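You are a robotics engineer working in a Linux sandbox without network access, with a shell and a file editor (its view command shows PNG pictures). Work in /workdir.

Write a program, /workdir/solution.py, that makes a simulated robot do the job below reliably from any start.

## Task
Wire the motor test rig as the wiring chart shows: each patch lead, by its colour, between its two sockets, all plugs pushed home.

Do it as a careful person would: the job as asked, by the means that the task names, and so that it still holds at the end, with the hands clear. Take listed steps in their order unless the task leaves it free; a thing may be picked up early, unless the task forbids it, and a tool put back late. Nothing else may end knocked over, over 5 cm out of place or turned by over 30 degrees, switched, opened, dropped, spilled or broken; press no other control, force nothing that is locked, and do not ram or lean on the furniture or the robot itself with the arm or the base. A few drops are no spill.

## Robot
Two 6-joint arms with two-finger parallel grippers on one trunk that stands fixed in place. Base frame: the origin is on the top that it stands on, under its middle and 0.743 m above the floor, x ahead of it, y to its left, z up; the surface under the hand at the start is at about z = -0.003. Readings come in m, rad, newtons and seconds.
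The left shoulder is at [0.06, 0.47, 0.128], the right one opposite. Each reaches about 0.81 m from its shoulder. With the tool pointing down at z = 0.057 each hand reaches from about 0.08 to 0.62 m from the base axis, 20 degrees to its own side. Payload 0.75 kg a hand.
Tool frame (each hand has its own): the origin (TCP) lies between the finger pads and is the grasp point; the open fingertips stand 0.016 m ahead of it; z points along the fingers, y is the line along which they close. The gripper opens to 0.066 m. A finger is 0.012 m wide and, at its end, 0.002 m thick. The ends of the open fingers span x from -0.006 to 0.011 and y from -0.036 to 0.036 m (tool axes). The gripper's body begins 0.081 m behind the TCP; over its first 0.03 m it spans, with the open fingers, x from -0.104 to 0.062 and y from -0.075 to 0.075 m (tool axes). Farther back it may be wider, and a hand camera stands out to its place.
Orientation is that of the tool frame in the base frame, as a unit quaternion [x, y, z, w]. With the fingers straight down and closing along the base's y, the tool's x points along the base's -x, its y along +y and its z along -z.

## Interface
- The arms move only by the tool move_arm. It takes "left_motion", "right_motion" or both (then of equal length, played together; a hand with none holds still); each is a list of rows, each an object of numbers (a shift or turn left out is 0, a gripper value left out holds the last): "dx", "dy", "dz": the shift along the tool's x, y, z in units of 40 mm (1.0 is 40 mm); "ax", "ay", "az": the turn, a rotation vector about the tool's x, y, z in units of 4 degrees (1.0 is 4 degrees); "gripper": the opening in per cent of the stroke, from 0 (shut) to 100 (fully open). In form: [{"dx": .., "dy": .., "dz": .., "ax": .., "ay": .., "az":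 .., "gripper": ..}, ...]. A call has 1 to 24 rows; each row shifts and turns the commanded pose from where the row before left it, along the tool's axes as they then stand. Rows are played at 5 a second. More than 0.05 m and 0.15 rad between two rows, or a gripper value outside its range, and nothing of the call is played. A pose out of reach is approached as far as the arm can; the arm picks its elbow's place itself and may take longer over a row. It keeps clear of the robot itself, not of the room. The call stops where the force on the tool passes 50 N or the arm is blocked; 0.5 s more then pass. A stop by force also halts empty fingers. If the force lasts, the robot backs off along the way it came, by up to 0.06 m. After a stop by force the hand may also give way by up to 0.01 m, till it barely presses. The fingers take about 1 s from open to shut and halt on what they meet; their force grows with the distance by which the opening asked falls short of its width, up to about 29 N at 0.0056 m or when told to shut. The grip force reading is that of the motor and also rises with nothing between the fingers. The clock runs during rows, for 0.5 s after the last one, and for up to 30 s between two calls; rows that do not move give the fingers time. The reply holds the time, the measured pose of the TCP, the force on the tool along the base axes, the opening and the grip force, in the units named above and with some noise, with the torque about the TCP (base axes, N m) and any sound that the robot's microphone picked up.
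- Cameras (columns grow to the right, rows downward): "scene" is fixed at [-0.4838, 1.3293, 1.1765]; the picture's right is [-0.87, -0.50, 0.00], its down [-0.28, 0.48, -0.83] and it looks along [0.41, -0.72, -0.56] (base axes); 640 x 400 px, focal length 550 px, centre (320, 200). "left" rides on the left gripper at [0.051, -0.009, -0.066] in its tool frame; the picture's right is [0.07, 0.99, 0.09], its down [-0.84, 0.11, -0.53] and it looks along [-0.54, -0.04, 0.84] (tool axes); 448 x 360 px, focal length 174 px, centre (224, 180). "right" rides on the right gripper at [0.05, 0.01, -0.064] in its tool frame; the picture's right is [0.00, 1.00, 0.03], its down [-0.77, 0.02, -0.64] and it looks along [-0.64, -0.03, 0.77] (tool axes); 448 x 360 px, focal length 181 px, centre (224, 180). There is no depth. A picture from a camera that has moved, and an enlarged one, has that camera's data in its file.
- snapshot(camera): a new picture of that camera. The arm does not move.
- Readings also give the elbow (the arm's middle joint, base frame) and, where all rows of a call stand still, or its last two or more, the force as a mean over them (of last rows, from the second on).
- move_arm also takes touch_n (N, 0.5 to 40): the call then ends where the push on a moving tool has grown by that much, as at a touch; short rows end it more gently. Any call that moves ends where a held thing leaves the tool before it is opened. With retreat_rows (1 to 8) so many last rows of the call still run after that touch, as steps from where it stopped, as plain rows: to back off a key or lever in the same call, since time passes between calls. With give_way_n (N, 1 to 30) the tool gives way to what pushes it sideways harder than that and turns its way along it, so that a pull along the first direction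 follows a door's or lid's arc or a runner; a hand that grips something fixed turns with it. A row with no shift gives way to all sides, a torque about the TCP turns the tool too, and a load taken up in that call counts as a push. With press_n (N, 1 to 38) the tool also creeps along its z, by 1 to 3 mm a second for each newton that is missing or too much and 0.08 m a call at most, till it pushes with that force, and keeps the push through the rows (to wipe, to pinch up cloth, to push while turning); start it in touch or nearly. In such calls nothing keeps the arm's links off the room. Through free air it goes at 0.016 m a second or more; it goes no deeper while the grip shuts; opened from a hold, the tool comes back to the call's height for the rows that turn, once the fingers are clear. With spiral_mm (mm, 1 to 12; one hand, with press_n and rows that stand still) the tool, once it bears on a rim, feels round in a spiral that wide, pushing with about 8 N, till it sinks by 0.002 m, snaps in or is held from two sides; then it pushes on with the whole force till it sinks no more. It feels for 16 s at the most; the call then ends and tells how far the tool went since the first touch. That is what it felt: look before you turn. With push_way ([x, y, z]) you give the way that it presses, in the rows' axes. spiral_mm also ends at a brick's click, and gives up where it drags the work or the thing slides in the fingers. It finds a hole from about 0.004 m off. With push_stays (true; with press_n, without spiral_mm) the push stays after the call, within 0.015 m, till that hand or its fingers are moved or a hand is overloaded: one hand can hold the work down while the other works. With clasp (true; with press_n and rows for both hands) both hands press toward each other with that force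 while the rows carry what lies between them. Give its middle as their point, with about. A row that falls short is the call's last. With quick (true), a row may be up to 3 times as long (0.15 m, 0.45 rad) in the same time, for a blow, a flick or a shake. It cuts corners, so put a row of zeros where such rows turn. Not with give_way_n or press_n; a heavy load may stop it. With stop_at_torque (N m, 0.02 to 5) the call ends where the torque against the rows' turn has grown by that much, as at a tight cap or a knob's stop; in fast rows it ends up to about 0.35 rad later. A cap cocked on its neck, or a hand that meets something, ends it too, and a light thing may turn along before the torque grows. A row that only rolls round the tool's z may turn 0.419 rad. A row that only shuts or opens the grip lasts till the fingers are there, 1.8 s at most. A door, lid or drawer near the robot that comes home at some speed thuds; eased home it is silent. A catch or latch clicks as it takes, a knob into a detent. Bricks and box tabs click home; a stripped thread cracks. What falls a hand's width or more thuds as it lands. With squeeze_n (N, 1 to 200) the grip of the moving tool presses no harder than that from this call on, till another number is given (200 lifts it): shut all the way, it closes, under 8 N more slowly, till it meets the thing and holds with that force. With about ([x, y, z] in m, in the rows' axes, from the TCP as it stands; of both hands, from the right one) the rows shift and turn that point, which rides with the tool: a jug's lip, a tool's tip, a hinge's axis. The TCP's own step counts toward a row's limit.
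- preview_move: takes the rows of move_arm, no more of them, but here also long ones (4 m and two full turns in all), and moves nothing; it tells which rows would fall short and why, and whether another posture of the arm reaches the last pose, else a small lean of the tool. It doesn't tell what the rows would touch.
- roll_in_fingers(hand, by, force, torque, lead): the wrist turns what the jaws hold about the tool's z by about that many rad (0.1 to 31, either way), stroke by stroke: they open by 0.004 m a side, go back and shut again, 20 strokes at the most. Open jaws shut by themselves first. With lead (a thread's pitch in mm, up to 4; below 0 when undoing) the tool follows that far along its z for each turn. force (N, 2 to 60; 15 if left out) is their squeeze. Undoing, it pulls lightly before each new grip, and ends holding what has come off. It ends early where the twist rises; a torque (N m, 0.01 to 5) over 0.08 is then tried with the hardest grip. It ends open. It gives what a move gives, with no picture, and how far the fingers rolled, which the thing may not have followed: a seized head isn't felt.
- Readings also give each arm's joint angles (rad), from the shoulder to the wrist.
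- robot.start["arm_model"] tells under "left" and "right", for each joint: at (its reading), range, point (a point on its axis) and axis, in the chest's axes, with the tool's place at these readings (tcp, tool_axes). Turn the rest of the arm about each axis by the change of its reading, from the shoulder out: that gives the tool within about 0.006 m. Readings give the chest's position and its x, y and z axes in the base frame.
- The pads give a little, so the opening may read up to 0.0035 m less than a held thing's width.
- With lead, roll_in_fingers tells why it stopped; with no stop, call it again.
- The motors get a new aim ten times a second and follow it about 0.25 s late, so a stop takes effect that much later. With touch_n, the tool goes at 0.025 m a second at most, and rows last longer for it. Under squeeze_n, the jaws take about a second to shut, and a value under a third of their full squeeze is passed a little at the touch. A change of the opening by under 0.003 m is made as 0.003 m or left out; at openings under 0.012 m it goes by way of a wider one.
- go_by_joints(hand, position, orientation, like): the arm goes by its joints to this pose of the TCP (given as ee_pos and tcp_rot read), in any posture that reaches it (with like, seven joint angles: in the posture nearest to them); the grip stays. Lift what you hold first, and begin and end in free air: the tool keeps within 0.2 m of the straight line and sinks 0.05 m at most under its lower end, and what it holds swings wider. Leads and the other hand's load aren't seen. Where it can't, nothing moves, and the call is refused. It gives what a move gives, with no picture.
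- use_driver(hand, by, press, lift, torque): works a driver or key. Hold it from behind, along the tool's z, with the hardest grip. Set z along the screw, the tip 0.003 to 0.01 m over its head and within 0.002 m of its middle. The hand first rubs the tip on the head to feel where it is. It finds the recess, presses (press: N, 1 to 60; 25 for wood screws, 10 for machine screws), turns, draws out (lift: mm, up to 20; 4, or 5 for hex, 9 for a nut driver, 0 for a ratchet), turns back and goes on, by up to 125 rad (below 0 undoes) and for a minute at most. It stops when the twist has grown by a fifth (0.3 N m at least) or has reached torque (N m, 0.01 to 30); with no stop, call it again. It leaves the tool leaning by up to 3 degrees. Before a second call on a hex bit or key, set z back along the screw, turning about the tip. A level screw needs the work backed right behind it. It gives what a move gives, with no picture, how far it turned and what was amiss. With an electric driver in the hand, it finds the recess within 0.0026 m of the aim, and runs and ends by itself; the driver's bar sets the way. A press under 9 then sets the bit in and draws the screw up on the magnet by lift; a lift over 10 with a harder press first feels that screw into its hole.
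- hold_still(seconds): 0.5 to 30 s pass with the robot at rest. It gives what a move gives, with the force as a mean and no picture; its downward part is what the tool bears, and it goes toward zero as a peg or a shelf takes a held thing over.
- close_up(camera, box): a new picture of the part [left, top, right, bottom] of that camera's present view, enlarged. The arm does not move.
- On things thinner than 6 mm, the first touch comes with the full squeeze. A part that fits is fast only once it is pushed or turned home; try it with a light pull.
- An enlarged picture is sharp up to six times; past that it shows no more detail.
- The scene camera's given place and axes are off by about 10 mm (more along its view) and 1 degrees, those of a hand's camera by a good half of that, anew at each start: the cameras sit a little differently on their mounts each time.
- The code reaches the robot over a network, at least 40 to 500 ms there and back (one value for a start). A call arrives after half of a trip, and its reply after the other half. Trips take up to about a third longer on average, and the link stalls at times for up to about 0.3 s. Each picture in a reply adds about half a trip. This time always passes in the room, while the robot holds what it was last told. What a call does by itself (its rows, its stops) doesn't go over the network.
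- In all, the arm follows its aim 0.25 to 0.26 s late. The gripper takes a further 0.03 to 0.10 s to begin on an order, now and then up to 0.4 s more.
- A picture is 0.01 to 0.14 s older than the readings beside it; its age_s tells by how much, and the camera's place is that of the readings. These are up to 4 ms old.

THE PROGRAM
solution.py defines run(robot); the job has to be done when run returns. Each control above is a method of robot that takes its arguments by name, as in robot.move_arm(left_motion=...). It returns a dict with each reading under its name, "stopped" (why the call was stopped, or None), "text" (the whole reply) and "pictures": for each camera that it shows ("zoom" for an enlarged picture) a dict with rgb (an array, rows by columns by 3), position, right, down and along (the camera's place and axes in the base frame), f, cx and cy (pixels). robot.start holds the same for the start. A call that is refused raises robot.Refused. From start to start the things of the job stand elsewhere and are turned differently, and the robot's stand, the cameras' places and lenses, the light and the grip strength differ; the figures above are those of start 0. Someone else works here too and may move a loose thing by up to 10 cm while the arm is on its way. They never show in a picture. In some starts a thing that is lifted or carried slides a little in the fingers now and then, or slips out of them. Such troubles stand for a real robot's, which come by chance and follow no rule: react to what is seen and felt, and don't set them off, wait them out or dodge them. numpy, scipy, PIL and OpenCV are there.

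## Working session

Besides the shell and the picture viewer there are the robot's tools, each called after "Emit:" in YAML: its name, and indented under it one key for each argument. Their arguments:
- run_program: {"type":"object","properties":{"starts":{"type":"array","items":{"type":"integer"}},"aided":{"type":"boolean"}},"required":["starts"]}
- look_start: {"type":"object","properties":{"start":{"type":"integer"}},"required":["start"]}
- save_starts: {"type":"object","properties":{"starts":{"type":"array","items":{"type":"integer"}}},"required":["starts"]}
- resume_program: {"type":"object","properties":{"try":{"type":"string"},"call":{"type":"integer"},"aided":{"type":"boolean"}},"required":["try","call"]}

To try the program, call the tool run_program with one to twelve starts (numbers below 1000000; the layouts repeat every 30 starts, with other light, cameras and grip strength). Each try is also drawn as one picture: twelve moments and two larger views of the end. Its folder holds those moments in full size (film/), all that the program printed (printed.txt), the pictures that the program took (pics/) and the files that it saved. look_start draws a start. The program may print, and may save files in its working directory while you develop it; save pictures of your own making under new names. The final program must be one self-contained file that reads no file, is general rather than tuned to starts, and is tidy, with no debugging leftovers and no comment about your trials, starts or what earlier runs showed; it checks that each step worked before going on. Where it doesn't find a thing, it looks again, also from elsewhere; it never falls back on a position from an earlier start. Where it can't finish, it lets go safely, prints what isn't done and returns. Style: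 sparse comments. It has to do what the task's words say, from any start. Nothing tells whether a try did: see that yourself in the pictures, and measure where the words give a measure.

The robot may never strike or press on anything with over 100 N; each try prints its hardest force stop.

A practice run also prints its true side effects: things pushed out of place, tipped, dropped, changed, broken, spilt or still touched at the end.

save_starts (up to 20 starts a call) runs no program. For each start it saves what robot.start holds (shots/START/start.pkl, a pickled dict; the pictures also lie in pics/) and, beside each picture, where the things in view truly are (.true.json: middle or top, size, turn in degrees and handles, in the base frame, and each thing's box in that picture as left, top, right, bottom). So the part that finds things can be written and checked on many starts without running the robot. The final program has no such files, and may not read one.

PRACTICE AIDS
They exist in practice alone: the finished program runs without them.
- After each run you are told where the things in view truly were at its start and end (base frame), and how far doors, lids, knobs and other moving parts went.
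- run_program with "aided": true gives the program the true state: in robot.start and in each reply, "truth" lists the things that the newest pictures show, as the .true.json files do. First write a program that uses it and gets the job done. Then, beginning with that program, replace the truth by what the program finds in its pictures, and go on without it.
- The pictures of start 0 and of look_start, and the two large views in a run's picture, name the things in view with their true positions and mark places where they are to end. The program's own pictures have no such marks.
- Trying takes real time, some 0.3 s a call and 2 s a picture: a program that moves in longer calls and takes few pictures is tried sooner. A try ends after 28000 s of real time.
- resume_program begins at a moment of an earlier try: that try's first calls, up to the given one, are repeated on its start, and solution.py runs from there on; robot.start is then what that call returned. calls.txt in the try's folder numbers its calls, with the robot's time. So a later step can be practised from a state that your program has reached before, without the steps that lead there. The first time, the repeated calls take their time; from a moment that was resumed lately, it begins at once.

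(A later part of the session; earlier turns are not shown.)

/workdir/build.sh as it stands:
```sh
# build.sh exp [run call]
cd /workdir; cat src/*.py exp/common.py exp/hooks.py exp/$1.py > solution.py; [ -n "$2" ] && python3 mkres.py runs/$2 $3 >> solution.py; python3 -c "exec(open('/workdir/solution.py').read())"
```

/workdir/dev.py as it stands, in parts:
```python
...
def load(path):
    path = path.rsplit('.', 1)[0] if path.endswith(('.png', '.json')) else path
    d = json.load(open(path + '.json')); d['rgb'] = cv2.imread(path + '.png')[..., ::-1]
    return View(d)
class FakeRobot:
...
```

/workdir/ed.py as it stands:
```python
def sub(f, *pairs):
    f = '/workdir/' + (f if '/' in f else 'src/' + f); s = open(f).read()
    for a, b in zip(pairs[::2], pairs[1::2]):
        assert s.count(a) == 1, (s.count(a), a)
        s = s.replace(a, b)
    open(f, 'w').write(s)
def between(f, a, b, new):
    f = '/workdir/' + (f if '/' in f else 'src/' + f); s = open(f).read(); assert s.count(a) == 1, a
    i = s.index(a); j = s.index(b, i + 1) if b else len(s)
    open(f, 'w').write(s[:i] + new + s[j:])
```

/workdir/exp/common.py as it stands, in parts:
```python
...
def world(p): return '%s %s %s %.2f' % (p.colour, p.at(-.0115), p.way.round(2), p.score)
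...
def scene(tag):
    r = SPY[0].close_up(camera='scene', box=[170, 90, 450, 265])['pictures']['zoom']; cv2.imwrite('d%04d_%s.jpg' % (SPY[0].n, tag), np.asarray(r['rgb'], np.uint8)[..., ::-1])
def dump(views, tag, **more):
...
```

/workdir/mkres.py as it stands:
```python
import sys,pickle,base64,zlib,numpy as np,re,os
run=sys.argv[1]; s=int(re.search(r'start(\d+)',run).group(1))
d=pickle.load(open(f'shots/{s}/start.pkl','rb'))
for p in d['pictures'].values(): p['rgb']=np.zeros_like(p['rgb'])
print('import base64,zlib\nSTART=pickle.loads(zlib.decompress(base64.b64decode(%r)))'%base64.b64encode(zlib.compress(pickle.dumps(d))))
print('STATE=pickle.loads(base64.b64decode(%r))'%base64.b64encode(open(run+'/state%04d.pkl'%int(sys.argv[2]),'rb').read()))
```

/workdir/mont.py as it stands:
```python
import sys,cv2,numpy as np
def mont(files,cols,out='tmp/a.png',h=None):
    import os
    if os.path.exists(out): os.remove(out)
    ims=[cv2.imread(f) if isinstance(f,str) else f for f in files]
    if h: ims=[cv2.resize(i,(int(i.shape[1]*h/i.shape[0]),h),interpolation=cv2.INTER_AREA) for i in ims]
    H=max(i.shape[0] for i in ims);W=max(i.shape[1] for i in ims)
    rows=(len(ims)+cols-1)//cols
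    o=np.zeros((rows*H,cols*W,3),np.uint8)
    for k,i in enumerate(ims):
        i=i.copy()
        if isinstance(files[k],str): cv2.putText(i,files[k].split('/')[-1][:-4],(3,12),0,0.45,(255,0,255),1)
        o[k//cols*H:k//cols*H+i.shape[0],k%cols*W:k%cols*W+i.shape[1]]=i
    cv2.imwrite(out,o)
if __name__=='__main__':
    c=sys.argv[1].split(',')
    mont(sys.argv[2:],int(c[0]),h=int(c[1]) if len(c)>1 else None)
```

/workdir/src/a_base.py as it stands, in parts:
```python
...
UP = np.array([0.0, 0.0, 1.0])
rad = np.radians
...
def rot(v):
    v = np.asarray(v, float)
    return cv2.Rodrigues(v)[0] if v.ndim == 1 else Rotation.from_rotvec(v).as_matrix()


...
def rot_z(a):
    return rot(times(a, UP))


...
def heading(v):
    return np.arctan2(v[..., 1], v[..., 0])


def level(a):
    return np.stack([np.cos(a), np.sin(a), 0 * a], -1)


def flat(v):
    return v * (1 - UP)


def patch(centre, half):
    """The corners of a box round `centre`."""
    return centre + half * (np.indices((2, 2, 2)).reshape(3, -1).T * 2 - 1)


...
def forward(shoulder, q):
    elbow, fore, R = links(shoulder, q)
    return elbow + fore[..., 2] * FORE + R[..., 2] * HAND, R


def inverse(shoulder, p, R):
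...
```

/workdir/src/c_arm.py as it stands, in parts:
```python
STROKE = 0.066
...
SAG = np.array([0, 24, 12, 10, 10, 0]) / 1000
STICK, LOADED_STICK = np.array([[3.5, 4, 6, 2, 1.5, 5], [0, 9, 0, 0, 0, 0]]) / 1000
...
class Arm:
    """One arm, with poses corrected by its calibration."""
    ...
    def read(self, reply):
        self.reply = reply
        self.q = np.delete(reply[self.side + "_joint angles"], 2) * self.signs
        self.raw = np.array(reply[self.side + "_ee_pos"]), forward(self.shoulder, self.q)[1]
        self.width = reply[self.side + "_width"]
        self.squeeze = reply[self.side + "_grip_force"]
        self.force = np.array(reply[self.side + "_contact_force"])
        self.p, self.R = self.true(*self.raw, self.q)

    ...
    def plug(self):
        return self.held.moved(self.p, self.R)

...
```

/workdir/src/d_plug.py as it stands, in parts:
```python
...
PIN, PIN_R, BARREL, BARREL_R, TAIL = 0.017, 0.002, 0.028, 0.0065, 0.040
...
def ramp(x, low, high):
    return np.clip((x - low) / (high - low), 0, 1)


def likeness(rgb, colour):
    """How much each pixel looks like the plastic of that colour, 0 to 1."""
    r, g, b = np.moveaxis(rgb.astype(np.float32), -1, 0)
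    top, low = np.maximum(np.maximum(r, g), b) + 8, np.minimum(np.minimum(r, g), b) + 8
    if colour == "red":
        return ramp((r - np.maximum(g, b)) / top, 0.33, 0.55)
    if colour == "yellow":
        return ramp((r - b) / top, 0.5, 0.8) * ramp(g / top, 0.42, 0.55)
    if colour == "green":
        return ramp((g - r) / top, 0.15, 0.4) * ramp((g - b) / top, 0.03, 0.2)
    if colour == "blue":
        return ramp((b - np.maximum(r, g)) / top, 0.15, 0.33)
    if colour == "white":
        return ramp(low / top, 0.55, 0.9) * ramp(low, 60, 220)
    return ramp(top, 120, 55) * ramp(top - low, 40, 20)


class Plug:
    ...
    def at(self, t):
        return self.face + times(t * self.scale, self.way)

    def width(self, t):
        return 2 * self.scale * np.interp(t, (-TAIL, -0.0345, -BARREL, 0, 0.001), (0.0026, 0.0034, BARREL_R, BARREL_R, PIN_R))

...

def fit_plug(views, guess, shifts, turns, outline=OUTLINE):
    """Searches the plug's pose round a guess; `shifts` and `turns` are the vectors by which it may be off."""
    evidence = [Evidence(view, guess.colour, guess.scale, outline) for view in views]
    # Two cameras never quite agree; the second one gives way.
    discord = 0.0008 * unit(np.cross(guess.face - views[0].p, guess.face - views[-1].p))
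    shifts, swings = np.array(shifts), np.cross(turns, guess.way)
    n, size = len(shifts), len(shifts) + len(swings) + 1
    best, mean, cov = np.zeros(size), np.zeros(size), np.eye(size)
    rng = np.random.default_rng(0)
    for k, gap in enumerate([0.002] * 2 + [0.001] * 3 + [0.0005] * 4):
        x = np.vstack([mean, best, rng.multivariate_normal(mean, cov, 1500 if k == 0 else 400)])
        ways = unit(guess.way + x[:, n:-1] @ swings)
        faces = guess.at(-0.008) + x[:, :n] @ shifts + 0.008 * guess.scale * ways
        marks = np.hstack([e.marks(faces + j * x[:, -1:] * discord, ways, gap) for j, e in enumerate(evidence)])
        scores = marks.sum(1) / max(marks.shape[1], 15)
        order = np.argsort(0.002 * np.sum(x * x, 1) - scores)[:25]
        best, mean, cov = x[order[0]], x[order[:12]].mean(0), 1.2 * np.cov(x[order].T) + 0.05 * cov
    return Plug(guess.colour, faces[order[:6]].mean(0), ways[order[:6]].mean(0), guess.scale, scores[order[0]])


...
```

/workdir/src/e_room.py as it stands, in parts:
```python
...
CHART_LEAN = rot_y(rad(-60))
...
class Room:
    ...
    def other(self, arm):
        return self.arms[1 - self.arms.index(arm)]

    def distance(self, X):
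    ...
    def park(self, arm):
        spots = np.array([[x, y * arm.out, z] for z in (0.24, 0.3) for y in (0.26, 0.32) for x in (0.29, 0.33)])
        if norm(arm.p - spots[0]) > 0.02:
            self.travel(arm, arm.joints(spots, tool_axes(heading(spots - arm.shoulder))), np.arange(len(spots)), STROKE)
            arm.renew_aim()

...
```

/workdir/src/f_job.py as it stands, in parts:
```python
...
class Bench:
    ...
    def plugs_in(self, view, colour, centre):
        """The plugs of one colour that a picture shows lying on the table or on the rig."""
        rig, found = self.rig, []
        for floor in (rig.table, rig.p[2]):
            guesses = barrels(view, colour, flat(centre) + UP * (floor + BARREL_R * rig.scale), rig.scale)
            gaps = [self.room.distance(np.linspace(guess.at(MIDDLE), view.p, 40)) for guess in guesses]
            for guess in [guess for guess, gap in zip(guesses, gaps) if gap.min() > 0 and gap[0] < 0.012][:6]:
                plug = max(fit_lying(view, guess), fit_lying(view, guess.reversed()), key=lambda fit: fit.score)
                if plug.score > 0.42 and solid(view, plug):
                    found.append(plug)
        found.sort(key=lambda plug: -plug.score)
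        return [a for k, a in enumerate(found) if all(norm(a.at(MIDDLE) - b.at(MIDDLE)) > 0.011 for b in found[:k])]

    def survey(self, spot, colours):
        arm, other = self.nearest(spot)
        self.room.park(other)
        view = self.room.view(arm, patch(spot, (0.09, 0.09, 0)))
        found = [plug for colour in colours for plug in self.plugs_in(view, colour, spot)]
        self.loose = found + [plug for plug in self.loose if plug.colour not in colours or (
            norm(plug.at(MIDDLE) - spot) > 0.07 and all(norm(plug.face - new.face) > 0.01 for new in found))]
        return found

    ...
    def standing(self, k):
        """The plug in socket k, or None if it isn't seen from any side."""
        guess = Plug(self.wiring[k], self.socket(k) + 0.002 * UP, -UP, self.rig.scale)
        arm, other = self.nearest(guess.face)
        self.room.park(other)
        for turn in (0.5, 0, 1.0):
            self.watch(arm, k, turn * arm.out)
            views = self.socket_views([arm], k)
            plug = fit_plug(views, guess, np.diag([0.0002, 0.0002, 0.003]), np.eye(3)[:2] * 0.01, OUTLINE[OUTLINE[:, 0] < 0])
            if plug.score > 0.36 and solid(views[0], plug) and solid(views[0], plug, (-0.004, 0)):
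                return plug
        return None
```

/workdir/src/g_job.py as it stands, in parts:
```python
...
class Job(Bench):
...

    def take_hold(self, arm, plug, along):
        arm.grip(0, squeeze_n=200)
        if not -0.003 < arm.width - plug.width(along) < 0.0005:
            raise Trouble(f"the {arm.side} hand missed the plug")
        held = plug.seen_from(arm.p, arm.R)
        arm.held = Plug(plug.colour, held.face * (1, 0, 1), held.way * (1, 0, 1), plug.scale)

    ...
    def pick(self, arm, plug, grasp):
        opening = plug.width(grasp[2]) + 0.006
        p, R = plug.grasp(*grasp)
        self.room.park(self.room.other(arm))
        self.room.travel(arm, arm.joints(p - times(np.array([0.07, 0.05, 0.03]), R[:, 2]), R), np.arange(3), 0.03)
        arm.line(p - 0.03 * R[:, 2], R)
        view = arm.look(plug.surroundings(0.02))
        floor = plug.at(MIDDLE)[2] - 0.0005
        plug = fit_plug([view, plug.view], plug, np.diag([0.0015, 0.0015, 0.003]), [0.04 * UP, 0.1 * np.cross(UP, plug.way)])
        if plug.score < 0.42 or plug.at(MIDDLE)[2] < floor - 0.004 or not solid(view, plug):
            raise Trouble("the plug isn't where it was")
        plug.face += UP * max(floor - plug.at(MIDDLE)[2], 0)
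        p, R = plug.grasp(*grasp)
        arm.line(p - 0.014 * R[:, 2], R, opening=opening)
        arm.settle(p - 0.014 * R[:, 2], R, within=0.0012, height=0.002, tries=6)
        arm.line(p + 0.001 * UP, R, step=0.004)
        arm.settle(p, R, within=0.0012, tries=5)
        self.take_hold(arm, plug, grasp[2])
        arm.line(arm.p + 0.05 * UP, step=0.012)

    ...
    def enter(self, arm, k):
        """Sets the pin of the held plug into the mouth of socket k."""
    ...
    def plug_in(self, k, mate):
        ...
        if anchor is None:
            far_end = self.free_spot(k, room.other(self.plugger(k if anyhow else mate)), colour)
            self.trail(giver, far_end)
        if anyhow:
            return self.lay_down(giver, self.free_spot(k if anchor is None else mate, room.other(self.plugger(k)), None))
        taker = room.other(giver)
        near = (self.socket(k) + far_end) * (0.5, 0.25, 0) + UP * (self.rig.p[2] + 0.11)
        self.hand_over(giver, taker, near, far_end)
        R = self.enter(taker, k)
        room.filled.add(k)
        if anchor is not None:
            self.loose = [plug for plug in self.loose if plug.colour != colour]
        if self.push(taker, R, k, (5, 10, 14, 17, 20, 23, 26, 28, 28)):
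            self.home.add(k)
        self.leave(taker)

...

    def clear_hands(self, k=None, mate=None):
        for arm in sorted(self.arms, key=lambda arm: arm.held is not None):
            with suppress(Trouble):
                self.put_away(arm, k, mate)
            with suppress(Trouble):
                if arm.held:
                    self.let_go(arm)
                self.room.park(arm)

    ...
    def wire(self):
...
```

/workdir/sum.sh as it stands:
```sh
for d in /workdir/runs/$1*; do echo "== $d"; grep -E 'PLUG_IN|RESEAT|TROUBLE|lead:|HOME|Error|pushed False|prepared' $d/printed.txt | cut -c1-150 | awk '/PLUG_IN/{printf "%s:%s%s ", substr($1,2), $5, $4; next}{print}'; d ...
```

```bash
cd /workdir && ./py - <<'E'
from ed import *
sub('d_plug.py',"ramp(top - low, 40, 20)","ramp((top - low) / (top + 10), 0.3, 0.14)")
sub('f_job.py',"plug.score > 0.42 and solid","plug.score > 0.36 and solid","patch(spot, (0.09, 0.09, 0))","patch(spot, (0.105, 0.105, 0))")
sub('g_job.py',"plug.score < 0.42 or","plug.score < 0.36 or")
E
cat > fake.py <<'E'
"""Kinematic stand-in: checks the planning on a layout without the simulator."""
from dev import *
import dev
G=vars(dev)
class Fake:
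    Refused=RuntimeError
    def __init__(s,n):
        s.start=FakeRobot(n%20).start; s.r=dict(s.start); s.arms={k:Arm(s,k) for k in ('left','right')}; s.aim={k:a.raw for k,a in s.arms.items()}; s.t=0; s.n=0; s.worst=1; s.job=None
    def put(s,k):
        a=s.arms[k]; q=inverse(a.shoulder,*s.aim[k]); L=a.load(q); q=q+SAG*L; st=STICK+LOADED_STICK*abs(L); a.q=np.clip(a.q,q-st,q+st)
        s.r[k+'_joint angles']=np.insert(a.q*a.signs,2,0); s.r[k+'_ee_pos']=forward(a.shoulder,a.q)[0]
    def rep(s): s.n+=1; return dict(s.r,stopped=None,text='snap',time_s=s.t)
    def go_by_joints(s,hand,position,orientation,like): s.aim[hand]=np.array(position),Rotation.from_quat(orientation).as_matrix(); s.put(hand); return s.rep()
    def move_arm(s,**kw):
        for k in s.arms:
            for r in kw.get(k+'_motion',[]):
                p,R=s.aim[k]; s.aim[k]=p+R@[r['dx'],r['dy'],r['dz']]*.04,R@rot(rad(4*np.array([r['ax'],r['ay'],r['az']]))); s.t+=.2; s.put(k)
                if 'gripper' in r: s.r[k+'_width']=max(r['gripper']*STROKE/100,s.width)
        s.t+=.8; return s.rep()
    def snapshot(s,camera): return dict(pictures=s.start['pictures'])
    def close_up(s,camera,box): return dict(pictures=dict(zoom=s.start['pictures'][camera]))
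def trial(n,verbose=False):
    rb=Fake(n); job=Job(rb); rig=job.rig; rng=np.random.default_rng(n); U=rng.uniform
    rig.scale=s=U(.93,1.09); rig.p=np.array([U(.255,.39),U(-.14,0),.045*s+U(-.01,.005)]); rig.yaw=rad(U(-12,12)); rb.width=.012*s
    job.wiring='yellow green red yellow blue black green white red black white blue'.split()
    job.room.chart=(rig.world((U(.2,.28),U(.03,.13),.07)),rot_z(rig.yaw/2)@CHART_LEAN,1.0)
    W=[]
    def lying(c,X,a): w=level(np.float64(a)); return Plug(c,flat(X)+UP*(rig.table+BARREL_R*s)+.0115*w,w,s,.6)
    def ok(p): return job.room.distance(p.at(np.linspace(-TAIL,PIN,8))+UP*.01).min()>.0065
    for c,x0,x1,y0,y1 in (('white',.3,.51,.11,.25),('blue',.18,.42,.13,.25),('yellow',.03,.33,-.04,.24),('green',.35,.5,-.37,-.19),('red',.23,.46,-.33,-.2),('black',.02,.31,-.3,-.12)):
        while sum(p.colour==c for p in W)<2:
            p=lying(c,np.array([U(x0,x1),U(y0,y1),0]),-np.sign(y1)*np.pi/2+rng.normal(0,.55))
            if ok(p): W.append(p)
    job.loose=list(W); count=dict(pick=0)
    def plugs_in(view,colour,centre):
        out=[p for p in W if p.colour==colour and np.abs(p.face-centre).max()<.09]
        for p in out: p.view=view
        return out
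    job.plugs_in=plugs_in; job.register=lambda v,k:True
    G['fit_plug']=lambda views,g,*a,**k:Plug(g.colour,g.face-(UP*.002 if len(a)>2 else 0),g.way,g.scale,.7); G['solid']=lambda *a:True
    def wrap_(name,post=None,pre=None):
        f=getattr(job,name)
        def g(*a):
            pre and pre(*a); r=f(*a); post and post(*a); return r
        setattr(job,name,g)
    def picked(arm,plug,g): W.remove(plug); count['pick']+=1; verbose and print(' pick',arm.side,world(plug),np.degrees(g[1]).round(),g[2])
    def trailed(arm,spot):
        while True:
            p=lying(arm.held.colour,spot+rng.normal(0,.025,3),U(-4,4))
            if ok(p): return W.append(p)
    wrap_('pick',picked); wrap_('trail',trailed); wrap_('take_hold',pre=lambda arm,plug,along:setattr(rb,'width',plug.width(along)-.001))
    wrap_('let_go',pre=lambda arm:arm.held and not job.room.other(arm).held and W.append(lying(arm.held.colour,arm.plug.at(-.0115),heading(arm.plug.way))))
    wrap_('clear_hands',pre=lambda *a:a and print('    in',a,[f.name for f in traceback.extract_tb(sys.exc_info()[2]) if f.name!='g'][2:]))
    t=time.time(); [job.room.park(a) for a in job.arms]; job.wire()
    print('trial',n,'rig',rig.p,'home',len(job.home),count,'sim %.0f calls %d cpu %.0f'%(rb.t,rb.n,time.time()-t),flush=True)
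if __name__=='__main__':
    for n in eval(sys.argv[1]): trial(n,len(sys.argv)>2)
E
export OMP_NUM_THREADS=1; timeout 500 ./py fake.py [0] v 2>&1 | tail -40
```

```text
 pick right green [ 0.453 -0.253 -0.003] [0.53 0.85 0.  ] 0.60 -101.0 -0.004
green lead: no free way for the left arm
    in (6, 1) ['enter', 'come_over', 'travel']
Traceback (most recent call last):
  File "<string>", line 297, in connect
  File "<string>", line 231, in plug_in
  File "<string>", line 172, in enter
  File "<string>", line 161, in come_over
  File "<string>", line 114, in travel
dev.Trouble: no free way for the left arm

During handling of the above exception, another exception occurred:

Traceback (most recent call last):
  File "/workdir/fake.py", line 57, in <module>
    for n in eval(sys.argv[1]): trial(n,len(sys.argv)>2)
                                ~~~~~^^^^^^^^^^^^^^^^^^^
  File "/workdir/fake.py", line 54, in trial
    t=time.time(); [job.room.park(a) for a in job.arms]; job.wire()
                                                         ~~~~~~~~^^
  File "<string>", line 307, in wire
  File "<string>", line 302, in connect
  File "<string>", line 168, in follow_rig
  File "<string>", line 256, in sight
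AttributeError: 'NoneType' object has no attribute 'locate'
```

```bash
cd /workdir && ./py - <<'E'
from ed import *
sub('g_job.py',"        R = self.enter(taker, k)\n","        room.park(giver)\n        R = self.enter(taker, k)\n")
sub('./fake.py',"job.register=lambda v,k:True","job.register=lambda v,k:True; job.follow_rig=lambda:0")
E
export OMP_NUM_THREADS=1 OPENBLAS_NUM_THREADS=1; (timeout 500 ./py fake.py [1,2] > tmp/f1.txt 2>&1 &) ; timeout 500 ./py fake.py [0,3] 2>&1 | tail -40; sleep 5; tail -30 tmp/f1.txt
```

```text
black lead: no free way for the right arm
    in (9, 5) ['hand_over', 'travel']
trial 0 rig [ 0.291 -0.134  0.037] home 12 {'pick': 14} sim 945 calls 452 cpu 20
trial 3 rig [ 0.287 -0.028  0.041] home 12 {'pick': 12} sim 936 calls 447 cpu 19
trial 1 rig [ 0.383 -0.12   0.05 ] home 12 {'pick': 13} sim 936 calls 454 cpu 19
trial 2 rig [ 0.295 -0.026  0.035] home 12 {'pick': 12} sim 945 calls 449 cpu 19
```

```bash
cd /workdir && export OMP_NUM_THREADS=1 OPENBLAS_NUM_THREADS=1; (nohup ./py fake.py "range(4,40)" > tmp/f1.txt 2>&1 &); sh build.sh f2
```

```text
(no output)
```

Emit:
run_program:
  starts: [3,8,17]
  aided: true

```text
start 3: the program ran to its end; ended at 3019 s after 1561 calls; force stops 0; side effects: none; picture: runs/031_start3/film.png
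truly, at the start (base frame, m): red patch lead middle [0.33, -0.356, 0.001]; red banana plug middle [0.311, -0.252, 0.005], turned 6.0 degrees; red banana plug middle [0.347, -0.267, 0.005], turned 11.0 degrees; yellow patch lead middle [0.134, 0.083, 0.001]; yellow banana plug middle [0.158, 0.0, 0.005], turned 42.0 degrees; yellow banana plug middle [0.209, 0.003, 0.005], turned 43.0 degrees; green patch lead middle [0.404, -0.348, 0.001]; green banana plug middle [0.369, -0.232, 0.005], turned 3.0 degrees; green banana plug middle [0.432, -0.292, 0.005], turned 40.0 degrees; white patch lead middle [0.408, 0.288, 0.001]; white banana plug middle [0.35, 0.208, 0.005], turned -44.0 degrees; white banana plug middle [0.397, 0.193, 0.005], turned -21.0 degrees; blue patch lead middle [0.255, 0.294, 0.001]; blue banana plug middle [0.298, 0.195, 0.005], turned 37.0 degrees; blue banana plug middle [0.283, 0.244, 0.006], turned -34.0 degrees; black patch lead middle [0.092, -0.222, 0.001]
truly, at the end (base frame, m): red patch lead middle [0.324, 0.038, 0.092]; red banana plug middle [0.281, -0.001, 0.056], turned 92.0 degrees; red banana plug middle [0.378, 0.005, 0.056], turned 147.0 degrees; yellow patch lead middle [0.349, 0.027, 0.131]; yellow banana plug middle [0.381, -0.04, 0.056], turned -57.0 degrees; yellow banana plug middle [0.372, 0.097, 0.056], turned 154.0 degrees; green patch lead middle [0.35, 0.074, 0.08]; green banana plug middle [0.275, 0.09, 0.056], turned 133.0 degrees; green banana plug middle [0.375, 0.052, 0.056], turned 151.0 degrees; white patch lead middle [0.213, -0.066, 0.017]; white banana plug middle [0.195, 0.0, 0.006], turned 150.0 degrees; white banana plug middle [0.153, 0.002, 0.005], turned -141.0 degrees; blue patch lead middle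 [0.359, -0.141, 0.069]; blue banana plug middle [0.29, -0.138, 0.056], turned 85.0 degrees; blue banana plug middle [0.384, -0.087, 0.056], turned 146.0 degrees; black patch lead middle [0.365, -0.091, 0.084]

start 8: the program ran to its end; ended at 3153 s after 1834 calls; force stops 0; side effects: none; picture: runs/031_start8/film.png
truly, at the start (base frame, m): red patch lead middle [0.359, -0.414, 0.001]; red banana plug middle [0.327, -0.332, 0.004], turned -18.0 degrees; red banana plug middle [0.39, -0.309, 0.004], turned 0.0 degrees; yellow patch lead middle [0.344, 0.268, 0.0]; yellow banana plug middle [0.271, 0.202, 0.004], turned -36.0 degrees; yellow banana plug middle [0.305, 0.177, 0.004], turned -36.0 degrees; green patch lead middle [0.525, -0.317, 0.004]; green banana plug middle [0.464, -0.228, 0.004], turned 30.0 degrees; green banana plug middle [0.459, -0.293, 0.004], turned 87.0 degrees; white patch lead middle [0.456, 0.232, 0.0]; white banana plug middle [0.466, 0.113, 0.004], turned 7.0 degrees; white banana plug middle [0.485, 0.172, 0.004], turned 10.0 degrees; blue patch lead middle [0.409, 0.256, 0.002]; blue banana plug middle [0.394, 0.166, 0.004], turned 9.0 degrees; blue banana plug middle [0.415, 0.155, 0.004], turned -2.0 degrees; black patch lead middle [0.255, -0.383, 0.0]
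truly, at the end (base frame, m): red patch lead middle [0.275, -0.051, 0.08]; red banana plug middle [0.348, -0.046, 0.054], turned 79.0 degrees; red banana plug middle [0.253, -0.047, 0.054], turned 117.0 degrees; yellow patch lead middle [0.354, -0.024, 0.134]; yellow banana plug middle [0.347, 0.043, 0.054], turned -65.0 degrees; yellow banana plug middle [0.348, -0.09, 0.054], turned -6.0 degrees; green patch lead middle [0.258, -0.005, 0.067]; green banana plug middle [0.347, -0.001, 0.054], turned -87.0 degrees; green banana plug middle [0.252, 0.042, 0.054], turned 113.0 degrees; white patch lead middle [0.184, -0.116, 0.039]; white banana plug middle [0.254, -0.136, 0.055], turned -52.0 degrees; white banana plug middle [0.171, -0.07, 0.007], turned -105.0 degrees; blue patch lead middle [0.309, -0.124, 0.066]; blue banana plug middle [0.254, -0.18, 0.054], turned -56.0 degrees; blue banana plug middle [0.348, -0.136, 0.054], turned 103.0 degrees; black patch lead middle [0.288, -0.143, 0.074]

start 17: the program ran to its end; ended at 3409 s after 1671 calls; force stops 3, the hardest at 54 N; side effects: none; picture: runs/031_start17/film.png
truly, at the start (base frame, m): red patch lead middle [0.317, -0.393, 0.001]; red banana plug middle [0.302, -0.31, 0.003], turned 13.0 degrees; red banana plug middle [0.34, -0.293, 0.003], turned -6.0 degrees; yellow patch lead middle [0.121, 0.204, 0.0]; yellow banana plug middle [0.143, 0.093, 0.003], turned 20.0 degrees; yellow banana plug middle [0.196, 0.149, 0.003], turned 26.0 degrees; green patch lead middle [0.328, -0.371, 0.005]; green banana plug middle [0.358, -0.264, 0.004], turned -7.0 degrees; green banana plug middle [0.43, -0.363, 0.003], turned -73.0 degrees; white patch lead middle [0.426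, 0.262, 0.0]; white banana plug middle [0.406, 0.187, 0.003], turned 29.0 degrees; white banana plug middle [0.475, 0.154, 0.003], turned 15.0 degrees; blue patch lead middle [0.303, 0.236, 0.001]; blue banana plug middle [0.364, 0.177, 0.003], turned 50.0 degrees; blue banana plug middle [0.304, 0.132, 0.003], turned 13.0 degrees; black patch lead middle [0.26, -0.386, 0.001]
truly, at the end (base frame, m): red patch lead middle [0.268, -0.108, 0.089]; red banana plug middle [0.224, -0.067, 0.055], turned -96.0 degrees; red banana plug middle [0.321, -0.067, 0.055], turned 167.0 degrees; yellow patch lead middle [0.354, -0.054, 0.104]; yellow banana plug middle [0.321, 0.025, 0.055], turned -46.0 degrees; yellow banana plug middle [0.321, -0.112, 0.055], turned 83.0 degrees; green patch lead middle [0.28, -0.014, 0.074]; green banana plug middle [0.321, -0.02, 0.055], turned 84.0 degrees; green banana plug middle [0.224, 0.025, 0.056], turned 93.0 degrees; white patch lead middle [0.174, -0.117, 0.036]; white banana plug middle [0.14, -0.061, 0.003], turned -14.0 degrees; white banana plug middle [0.224, -0.159, 0.055], turned 132.0 degrees; blue patch lead middle [0.283, -0.212, 0.065]; blue banana plug middle [0.321, -0.159, 0.056], turned 79.0 degrees; blue banana plug middle [0.224, -0.204, 0.055], turned -10.0 degrees; black patch lead middle [0.29, -0.152, 0.082]
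```

```bash
cd /workdir; sh sum.sh 031; grep -v trial tmp/f1.txt | sort | uniq -c | sort -rn | head -20; grep trial tmp/f1.txt | grep -vc 'home 12'
```

```text
== /workdir/runs/031_start17
[80 225s] prepared [ 0.295 -0.091  0.043] 0.0021524191355903927 1.0190698558020663
80:green6 162:green1 227:blue11 blue lead: the right arm doesn't reach there
[282 602s] TROUBLE ['plug_in', 'leave', 'line']
291:blue4 339:red8 391:red2 467:black9 485:black9 539:black5 623:yellow0 679:yellow3 727:white7 white lead: the plug isn't where it was
[736 1465s] TROUBLE ['plug_in', 'pick']
743:white7 white lead: the plug isn't where it was
[754 1502s] TROUBLE ['plug_in', 'pick']
761:white7 white lead: the plug isn't where it was
[768 1531s] TROUBLE ['plug_in', 'pick']
775:white7 white lead: the plug isn't seen in the left hand
[816 1637s] TROUBLE ['plug_in', 'hand_over', 'measure']
825:white7 white lead: the plug isn't seen in the left hand
[845 1702s] TROUBLE ['plug_in', 'hand_over', 'measure']
854:white7 white lead: the plug isn't seen in the right hand
[887 1782s] TROUBLE ['plug_in', 'hand_over', 'measure']
900:white10 white lead: the plug isn't where it was
[907 1827s] TROUBLE ['plug_in', 'pick']
914:white10 [1027 2036s] RESEAT 5
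[1045 2080s]  pushed False [ 0.7 -1.2  1.8]
[1049 2086s] RESEAT 5
[1066 2130s]  pushed False [ 1.4 -0.4  2.2]
[1070 2135s] RESEAT 5
black lead: the right arm was stopped: stopped in row 4 (right hand): the force on the tool passed its limit at 50 N (the readings are from after the 
[1085 2172s] TROUBLE ['reseat', 'push', 'play']
[1092 2183s] RESEAT 5
[1108 2225s]  pushed False [ 0.9 -0.7  2.5]
[1112 2230s] RESEAT 5
black lead: the right arm was stopped: stopped in row 8 (right hand): the force on the tool passed its limit at 50 N (the readings are from after the 
[1123 2257s] TROUBLE ['reseat', 'push', 'play']
[1130 2267s] RESEAT 5
[1147 2311s]  pushed False [ 0.7 -1.2  0.5]
1151:white7 white lead: the plug isn't seen in the left hand
[1193 2399s] TROUBLE ['plug_in', 'enter', 'measure']
1204:white7 white lead: the plug to be taken over isn't seen
[1220 2458s] TROUBLE ['plug_in', 'hand_over']
1233:white7 white lead: too little of the plug is free for the other hand
[1244 2506s] TROUBLE ['plug_in', 'hand_over', 'plan_pass', 'rear_grip']
1253:white7 white lead: too little of the plug is free for the other hand
[1265 2548s] TROUBLE ['plug_in', 'hand_over', 'rear_grip']
1274:white7 white lead: too little of the plug is free for the other hand
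[1286 2588s] TROUBLE ['plug_in', 'hand_over', 'plan_pass', 'rear_grip']
1295:white7 white lead: the plug isn't where it was
[1303 2625s] TROUBLE ['plug_in', 'pick']
[1345 2719s] RESEAT 5
[1364 2768s]  pushed False [ 0.4 -0.3  2.1]
[1368 2773s] RESEAT 5
[1386 2819s]  pushed False [ 0.2 -1.5  0.8]
[1390 2824s] RESEAT 5
[1410 2872s]  pushed False [ 0.3 -1.5  2.7]
[1414 2878s] RESEAT 5
[1431 2919s]  pushed False [ 0.8 -0.5  1.9]
[1435 2924s] RESEAT 5
black lead: the right arm was stopped: stopped in row 8 (right hand): the force on the tool passed its limit at 54 N (the readings are from after the 
[1450 2960s] TROUBLE ['reseat', 'push', 'play']
[1457 2970s] RESEAT 5
[1473 3012s]  pushed False [-0.2 -1.7  1.7]
1477:white7 white lead: the plug isn't where it was
[1485 3039s] TROUBLE ['plug_in', 'pick']
1493:white7 white lead: too little of the plug is free for the other hand
[1505 3078s] TROUBLE ['plug_in', 'hand_over', 'plan_pass', 'rear_grip']
1514:white7 white lead: too little of the plug is free for the other hand
[1527 3120s] TROUBLE ['plug_in', 'hand_over', 'plan_pass', 'rear_grip']
1536:white7 white lead: the plug isn't seen in the left hand
[1579 3214s] TROUBLE ['plug_in', 'enter', 'measure']
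1590:white7 white lead: the plug isn't where it was
[1597 3254s] TROUBLE ['plug_in', 'pick']
1604:white7 white lead: the plug to be taken over isn't seen
[1623 3311s] TROUBLE ['plug_in', 'hand_over']
[1666 3401s] HOME 10 {0, 1, 2, 3, 4, 6, 8, 9, 10, 11}
== /workdir/runs/031_start3
[74 191s] prepared [ 0.358 -0.018  0.045] 0.06371122879098616 1.0242313660880926
74:green6 130:green1 233:blue11 332:blue4 390:red8 478:red2 545:black9 628:black5 [686 1254s]  pushed False [-1.7 -1.4 -6.8]
[690 1259s] RESEAT 5
695:yellow3 766:yellow0 822:white7 white lead: the plug isn't seen in the right hand
[869 1592s] TROUBLE ['plug_in', 'enter', 'measure']
880:white7 white lead: the plug isn't seen in the left hand
[933 1727s] TROUBLE ['plug_in', 'enter', 'measure']
944:white7 white lead: the plug isn't where it was
[958 1790s] TROUBLE ['plug_in', 'pick']
965:white7 white lead: the plug isn't where it was
[971 1820s] TROUBLE ['plug_in', 'pick']
978:white7 white lead: the plug isn't where it was
[985 1849s] TROUBLE ['plug_in', 'pick']
992:white7 white lead: the plug isn't where it was
[999 1877s] TROUBLE ['plug_in', 'pick']
1006:white10 white lead: the plug isn't where it was
[1013 1903s] TROUBLE ['plug_in', 'pick']
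1020:white10 white lead: the plug isn't where it was
[1027 1930s] TROUBLE ['plug_in', 'pick']
1034:white10 white lead: the plug isn't where it was
[1041 1957s] TROUBLE ['plug_in', 'pick']
1048:white10 white lead: the plug isn't where it was
[1055 1985s] TROUBLE ['plug_in', 'pick']
1062:white10 white lead: the plug isn't where it was
[1069 2013s] TROUBLE ['plug_in', 'pick']
1076:white10 white lead: the plug isn't where it was
[1083 2040s] TROUBLE ['plug_in', 'pick']
[1121 2115s] RESEAT 0
[1139 2154s]  pushed False [-0.5  1.1 -1.4]
[1143 2160s] RESEAT 0
[1158 2198s]  pushed False [-2.5  2.6 -4.1]
[1162 2203s] RESEAT 0
1164:white7 white lead: the plug isn't where it was
[1170 2225s] TROUBLE ['plug_in', 'pick']
1177:white7 white lead: the plug isn't where it was
[1182 2250s] TROUBLE ['plug_in', 'pick']
1189:white7 white lead: the plug isn't where it was
[1196 2278s] TROUBLE ['plug_in', 'pick']
1203:white7 white lead: the plug isn't where it was
[1210 2305s] TROUBLE ['plug_in', 'pick']
1217:white7 white lead: the plug isn't where it was
[1222 2330s] TROUBLE ['plug_in', 'pick']
1229:white7 white lead: the plug isn't where it was
[1234 2354s] TROUBLE ['plug_in', 'pick']
1241:white10 white lead: the plug isn't where it was
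[1248 2383s] TROUBLE ['plug_in', 'pick']
1255:white10 white lead: the plug isn't where it was
[1262 2409s] TROUBLE ['plug_in', 'pick']
1269:white10 white lead: the plug isn't where it was
[1276 2435s] TROUBLE ['plug_in', 'pick']
1283:white10 white lead: the plug isn't where it was
[1296 2476s] TROUBLE ['plug_in', 'pick']
1303:white10 white lead: the plug isn't where it was
[1310 2504s] TROUBLE ['plug_in', 'pick']
1317:white10 white lead: the plug isn't where it was
[1324 2532s] TROUBLE ['plug_in', 'pick']
[1359 2607s] RESEAT 5
1364:white7 white lead: the plug isn't where it was
[1369 2632s] TROUBLE ['plug_in', 'pick']
1376:white7 white lead: the plug isn't where it was
[1381 2657s] TROUBLE ['plug_in', 'pick']
1388:white7 white lead: the plug isn't where it was
[1395 2686s] TROUBLE ['plug_in', 'pick']
1402:white7 white lead: the plug isn't where it was
[1409 2713s] TROUBLE ['plug_in', 'pick']
1416:white7 white lead: the plug isn't where it was
[1423 2740s] TROUBLE ['plug_in', 'pick']
1430:white7 white lead: the plug isn't where it was
[1435 2764s] TROUBLE ['plug_in', 'pick']
1442:white10 white lead: the plug isn't where it was
[1449 2792s] TROUBLE ['plug_in', 'pick']
1456:white10 white lead: the plug isn't where it was
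[1463 2818s] TROUBLE ['plug_in', 'pick']
1470:white10 white lead: the plug isn't where it was
[1477 2845s] TROUBLE ['plug_in', 'pick']
1484:white10 white lead: the plug isn't where it was
[1491 2872s] TROUBLE ['plug_in', 'pick']
1498:white10 white lead: the plug isn't where it was
[1505 2899s] TROUBLE ['plug_in', 'pick']
1512:white10 white lead: the plug isn't where it was
[1519 2931s] TROUBLE ['plug_in', 'pick']
[1556 3011s] HOME 10 {0, 1, 2, 3, 4, 6, 5, 8, 9, 11}
== /workdir/runs/031_start8
[92 242s] prepared [ 0.325 -0.07   0.042] 0.0013077043142815947 0.9921453475093466
92:green6 green lead: no free way for the left arm
[111 282s] TROUBLE ['plug_in', 'hand_over', 'travel']
121:green6 177:green1 235:blue11 297:blue4 blue lead: the plug isn't where it was
[316 627s] TROUBLE ['plug_in', 'pick']
323:blue4 371:red8 425:red2 503:black9 624:black5 black lead: no free way for the left arm
[639 1112s] TROUBLE ['plug_in', 'hand_over', 'travel']
648:black5 734:yellow0 791:yellow3 844:white7 white lead: the plug to be taken over isn't seen
[871 1467s] TROUBLE ['plug_in', 'hand_over']
885:white7 white lead: too little of the plug is free for the other hand
[911 1535s] TROUBLE ['plug_in', 'hand_over', 'rear_grip']
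920:white7 white lead: the plug isn't seen in the right hand
[966 1625s] TROUBLE ['plug_in', 'enter', 'measure']
976:white7 white lead: the plug isn't where it was
[983 1657s] TROUBLE ['plug_in', 'pick']
990:white7 white lead: the plug isn't where it was
[996 1679s] TROUBLE ['plug_in', 'pick']
1003:white7 white lead: the plug isn't where it was
[1010 1703s] TROUBLE ['plug_in', 'pick']
1017:white10 white lead: the plug isn't where it was
[1024 1725s] TROUBLE ['plug_in', 'pick']
1031:white10 white lead: the left hand missed the plug
[1041 1753s] TROUBLE ['plug_in', 'pick', 'take_hold']
1048:white10 white lead: the plug isn't where it was
[1055 1777s] TROUBLE ['plug_in', 'pick']
1062:white10 white lead: the plug isn't where it was
[1069 1799s] TROUBLE ['plug_in', 'pick']
1076:white10 white lead: the plug to be taken over isn't seen
[1100 1855s] TROUBLE ['plug_in', 'hand_over']
1114:white10 white lead: the plug isn't seen in the right hand
[1152 1947s] TROUBLE ['plug_in', 'enter', 'measure']
1198:white7 white lead: the plug to be taken over isn't seen
[1225 2086s] TROUBLE ['plug_in', 'hand_over']
1238:white7 white lead: the plug isn't seen in the right hand
[1268 2160s] TROUBLE ['plug_in', 'hand_over', 'measure']
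1281:white7 white lead: the plug isn't where it was
[1290 2202s] TROUBLE ['plug_in', 'pick']
1297:white7 white lead: the plug isn't where it was
[1302 2223s] TROUBLE ['plug_in', 'pick']
1309:white7 white lead: the left hand missed the plug
[1327 2263s] TROUBLE ['plug_in', 'pick', 'take_hold']
1334:white7 white lead: the plug to be taken over isn't seen
[1357 2314s] TROUBLE ['plug_in', 'hand_over']
1371:white10 white lead: the plug isn't where it was
[1378 2359s] TROUBLE ['plug_in', 'pick']
1385:white10 white lead: the plug isn't where it was
[1392 2382s] TROUBLE ['plug_in', 'pick']
1399:white10 white lead: the plug to be taken over isn't seen
[1429 2448s] TROUBLE ['plug_in', 'hand_over']
1443:white10 white lead: the plug isn't where it was
[1450 2489s] TROUBLE ['plug_in', 'pick']
1457:white10 white lead: the plug isn't where it was
[1464 2512s] TROUBLE ['plug_in', 'pick']
1471:white10 white lead: the plug isn't where it was
[1478 2535s] TROUBLE ['plug_in', 'pick']
1517:white7 white lead: the plug isn't where it was
[1526 2613s] TROUBLE ['plug_in', 'pick']
1533:white7 white lead: the plug isn't where it was
[1540 2637s] TROUBLE ['plug_in', 'pick']
1547:white7 white lead: the plug isn't seen in the right hand
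[1594 2719s] TROUBLE ['plug_in', 'enter', 'measure']
1606:white7 white lead: too little of the plug is free for the other hand
[1626 2776s] TROUBLE ['plug_in', 'hand_over', 'plan_pass', 'rear_grip']
1634:white7 white lead: the left hand missed the plug
[1647 2816s] TROUBLE ['plug_in', 'pick', 'take_hold']
1654:white7 white lead: the plug isn't seen in the right hand
[1697 2905s] TROUBLE ['plug_in', 'enter', 'measure']
1709:white10 white lead: the plug isn't seen in the left hand
[1729 2964s] TROUBLE ['plug_in', 'hand_over', 'measure']
1738:white10 [1829 3147s] HOME 10 {0, 1, 2, 3, 4, 5, 6, 8, 9, 11}
      5 black lead: no free way for the right arm
      3     in (9, 5) ['trail', 'carry', 'travel']
      2     in (9, 5) ['hand_over', 'travel']
      1 red lead: the right arm doesn't reach there
      1 black lead: the right arm doesn't reach there
      1     in (9, 5) ['lay_down', 'let_go', 'line']
      1     in (8, 2) ['lay_down', 'let_go', 'line']
0
```

```bash
cd /workdir && cat > pics.sh <<'E'
# pics.sh run from to cols[,h] [pattern]
python3 /workdir/mont.py $4 $(ls /workdir/runs/$1/d*.jpg | awk -F/d -v a=$2 -v b=$3 '{n=substr($NF,1,4)+0; if(n>=a&&n<=b)print}' | grep -E "${5:-.}")
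E
cat > log.sh <<'E'
grep . /workdir/runs/$1/printed.txt | awk -v a=$2 -v b=$3 '/^\[/{n=substr($1,2)+0} n>=a&&n<=b' | tr -s ' ' | cut -c1-${W:-170}
E
sh log.sh 031_start3 822 975; sh pics.sh 031_start3 822 975 6,240 '_[0-9]_'
```

```text
[822 1493s] PLUG_IN 7 white
[826 1502s] survey [0.4 0.198 0.005] ['white [0.35 0.209 0.005] [-0.71 -0.7 -0. ] 0.45', 'white [0.398 0.194 0.005] [-0.38 -0.92 -0.01] 0.45']
[826 1502s] pick left white [0.35 0.209 0.005] [-0.71 -0.7 -0. ] 0.45 tilt 1 beta 99 along -0.0040
[829 1512s] fit pick white [0.351 0.208 0.006] [-0.7 -0.72 0. ] 0.45 moved [ 0.6 -0.6 0.9]
[833 1518s] shut left 0.0115 21.2
[838 1531s] trailed [ 0.17 0.02 -0.001]
[839 1531s] held left face [8.7 0.3 8.2] beta 100.8 wy -0.004 score 0.40
[839 1531s] pass options 1177 cost -1.01 white [0.217 0.02 0.167] [0.62 0.67 0.4 ] 0.40
[842 1541s] held left face [7.6 0.7 8.2] beta 109.7 wy -0.002 score 0.39
[846 1553s] fit hand_over white [0.217 0.018 0.166] [0.64 0.68 0.36] 0.44 moved [ 1.8 -1.5 -1.7]
[855 1566s] unsettled [-1.5 -3.5 -0.2]
[856 1567s] shut right 0.0121 21.3
[860 1570s] held right face [ 8.1 0.5 33.9] beta 18.8 wy 0.020 score 0.54
[869 1592s] held right face [ 8.9 0.1 33.3] beta 19.4 wy 0.007 score 0.29
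white lead: the plug isn't seen in the right hand
[869 1592s] TROUBLE ['plug_in', 'enter', 'measure']
[876 1608s] laid [ 0.168 0.007 -0.001]
[880 1618s] PLUG_IN 7 white
[884 1629s] survey [0.16 0.028 0.022] []
[886 1633s] survey [0.17 0.02 0.014] []
[888 1638s] survey [ 0.123 0.043 -0.001] []
[890 1644s] survey [0.273 0.043 0.045] ['white [0.171 0.034 0.006] [ 0.61 -0.8 -0.03] 0.44', 'white [0.201 0.052 0.005] [ 0.98 -0.18 0.04] 0.41']
[890 1644s] pick right white [0.171 0.034 0.006] [ 0.61 -0.8 -0.03] 0.44 tilt 0 beta 100 along -0.0040
[895 1656s] fit pick white [0.171 0.033 0.006] [ 0.61 -0.79 -0.03] 0.46 moved [-0.5 -0.2 0.1]
[899 1663s] shut right 0.0116 20.7
[904 1674s] trailed [ 0.168 0.011 -0.001]
[905 1674s] held right face [ 8.4 0.2 10. ] beta 102.8 wy -0.006 score 0.43
[905 1674s] pass options 1188 cost -0.94 white [ 0.224 -0.06 0.148] [ 0.5 -0.86 0.08] 0.43
[907 1678s] held right face [8.2 0.1 9.1] beta 103.8 wy 0.001 score 0.45
[911 1690s] fit hand_over white [ 0.224 -0.057 0.146] [ 0.48 -0.88 0.06] 0.51 moved [ 1. 1.7 -1.4]
[920 1702s] unsettled [-0.1 1.4 -0. ]
[921 1704s] shut left 0.0115 20.4
[925 1707s] held left face [ 8.3 0.4 31.6] beta 17.5 wy 0.000 score 0.53
[933 1727s] held left face [ 9. 0.7 32. ] beta 21.4 wy 0.008 score 0.26
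white lead: the plug isn't seen in the left hand
[933 1727s] TROUBLE ['plug_in', 'enter', 'measure']
[940 1742s] laid [ 0.17 0.013 -0.001]
[944 1753s] PLUG_IN 7 white
[948 1766s] survey [0.165 0.008 0.026] []
[950 1770s] survey [0.168 0.011 0.014] []
[952 1773s] survey [ 0.139 0.021 -0.001] []
[955 1782s] survey [0.289 0.021 0.045] ['white [0.195 0.001 0.005] [0.58 0.82 0.01] 0.39']
[955 1782s] pick left white [0.195 0.001 0.005] [0.58 0.82 0.01] 0.39 tilt -0 beta 96 along -0.0040
[958 1790s] fit pick white [0.195 0.001 0.006] [ 0.58 0.81 -0.06] 0.39 moved [ 0.2 -0. -0.5]
white lead: the plug isn't where it was
[958 1790s] TROUBLE ['plug_in', 'pick']
[965 1803s] PLUG_IN 7 white
[968 1812s] survey [ 0.193 -0.002 0.005] ['white [0.154 0.003 0.006] [-0.62 0.78 -0.04] 0.46', 'white [0.196 0.001 0.006] [ 0.58 0.81 -0.04] 0.46']
[968 1812s] pick right white [0.154 0.003 0.006] [-0.62 0.78 -0.04] 0.46 tilt 0 beta -101 along -0.0040
[971 1820s] fit pick white [0.153 0.003 0.006] [-0.63 0.77 -0.09] 0.45 moved [-0.3 -0. -0.3]
white lead: the plug isn't where it was
[971 1820s] TROUBLE ['plug_in', 'pick']
```

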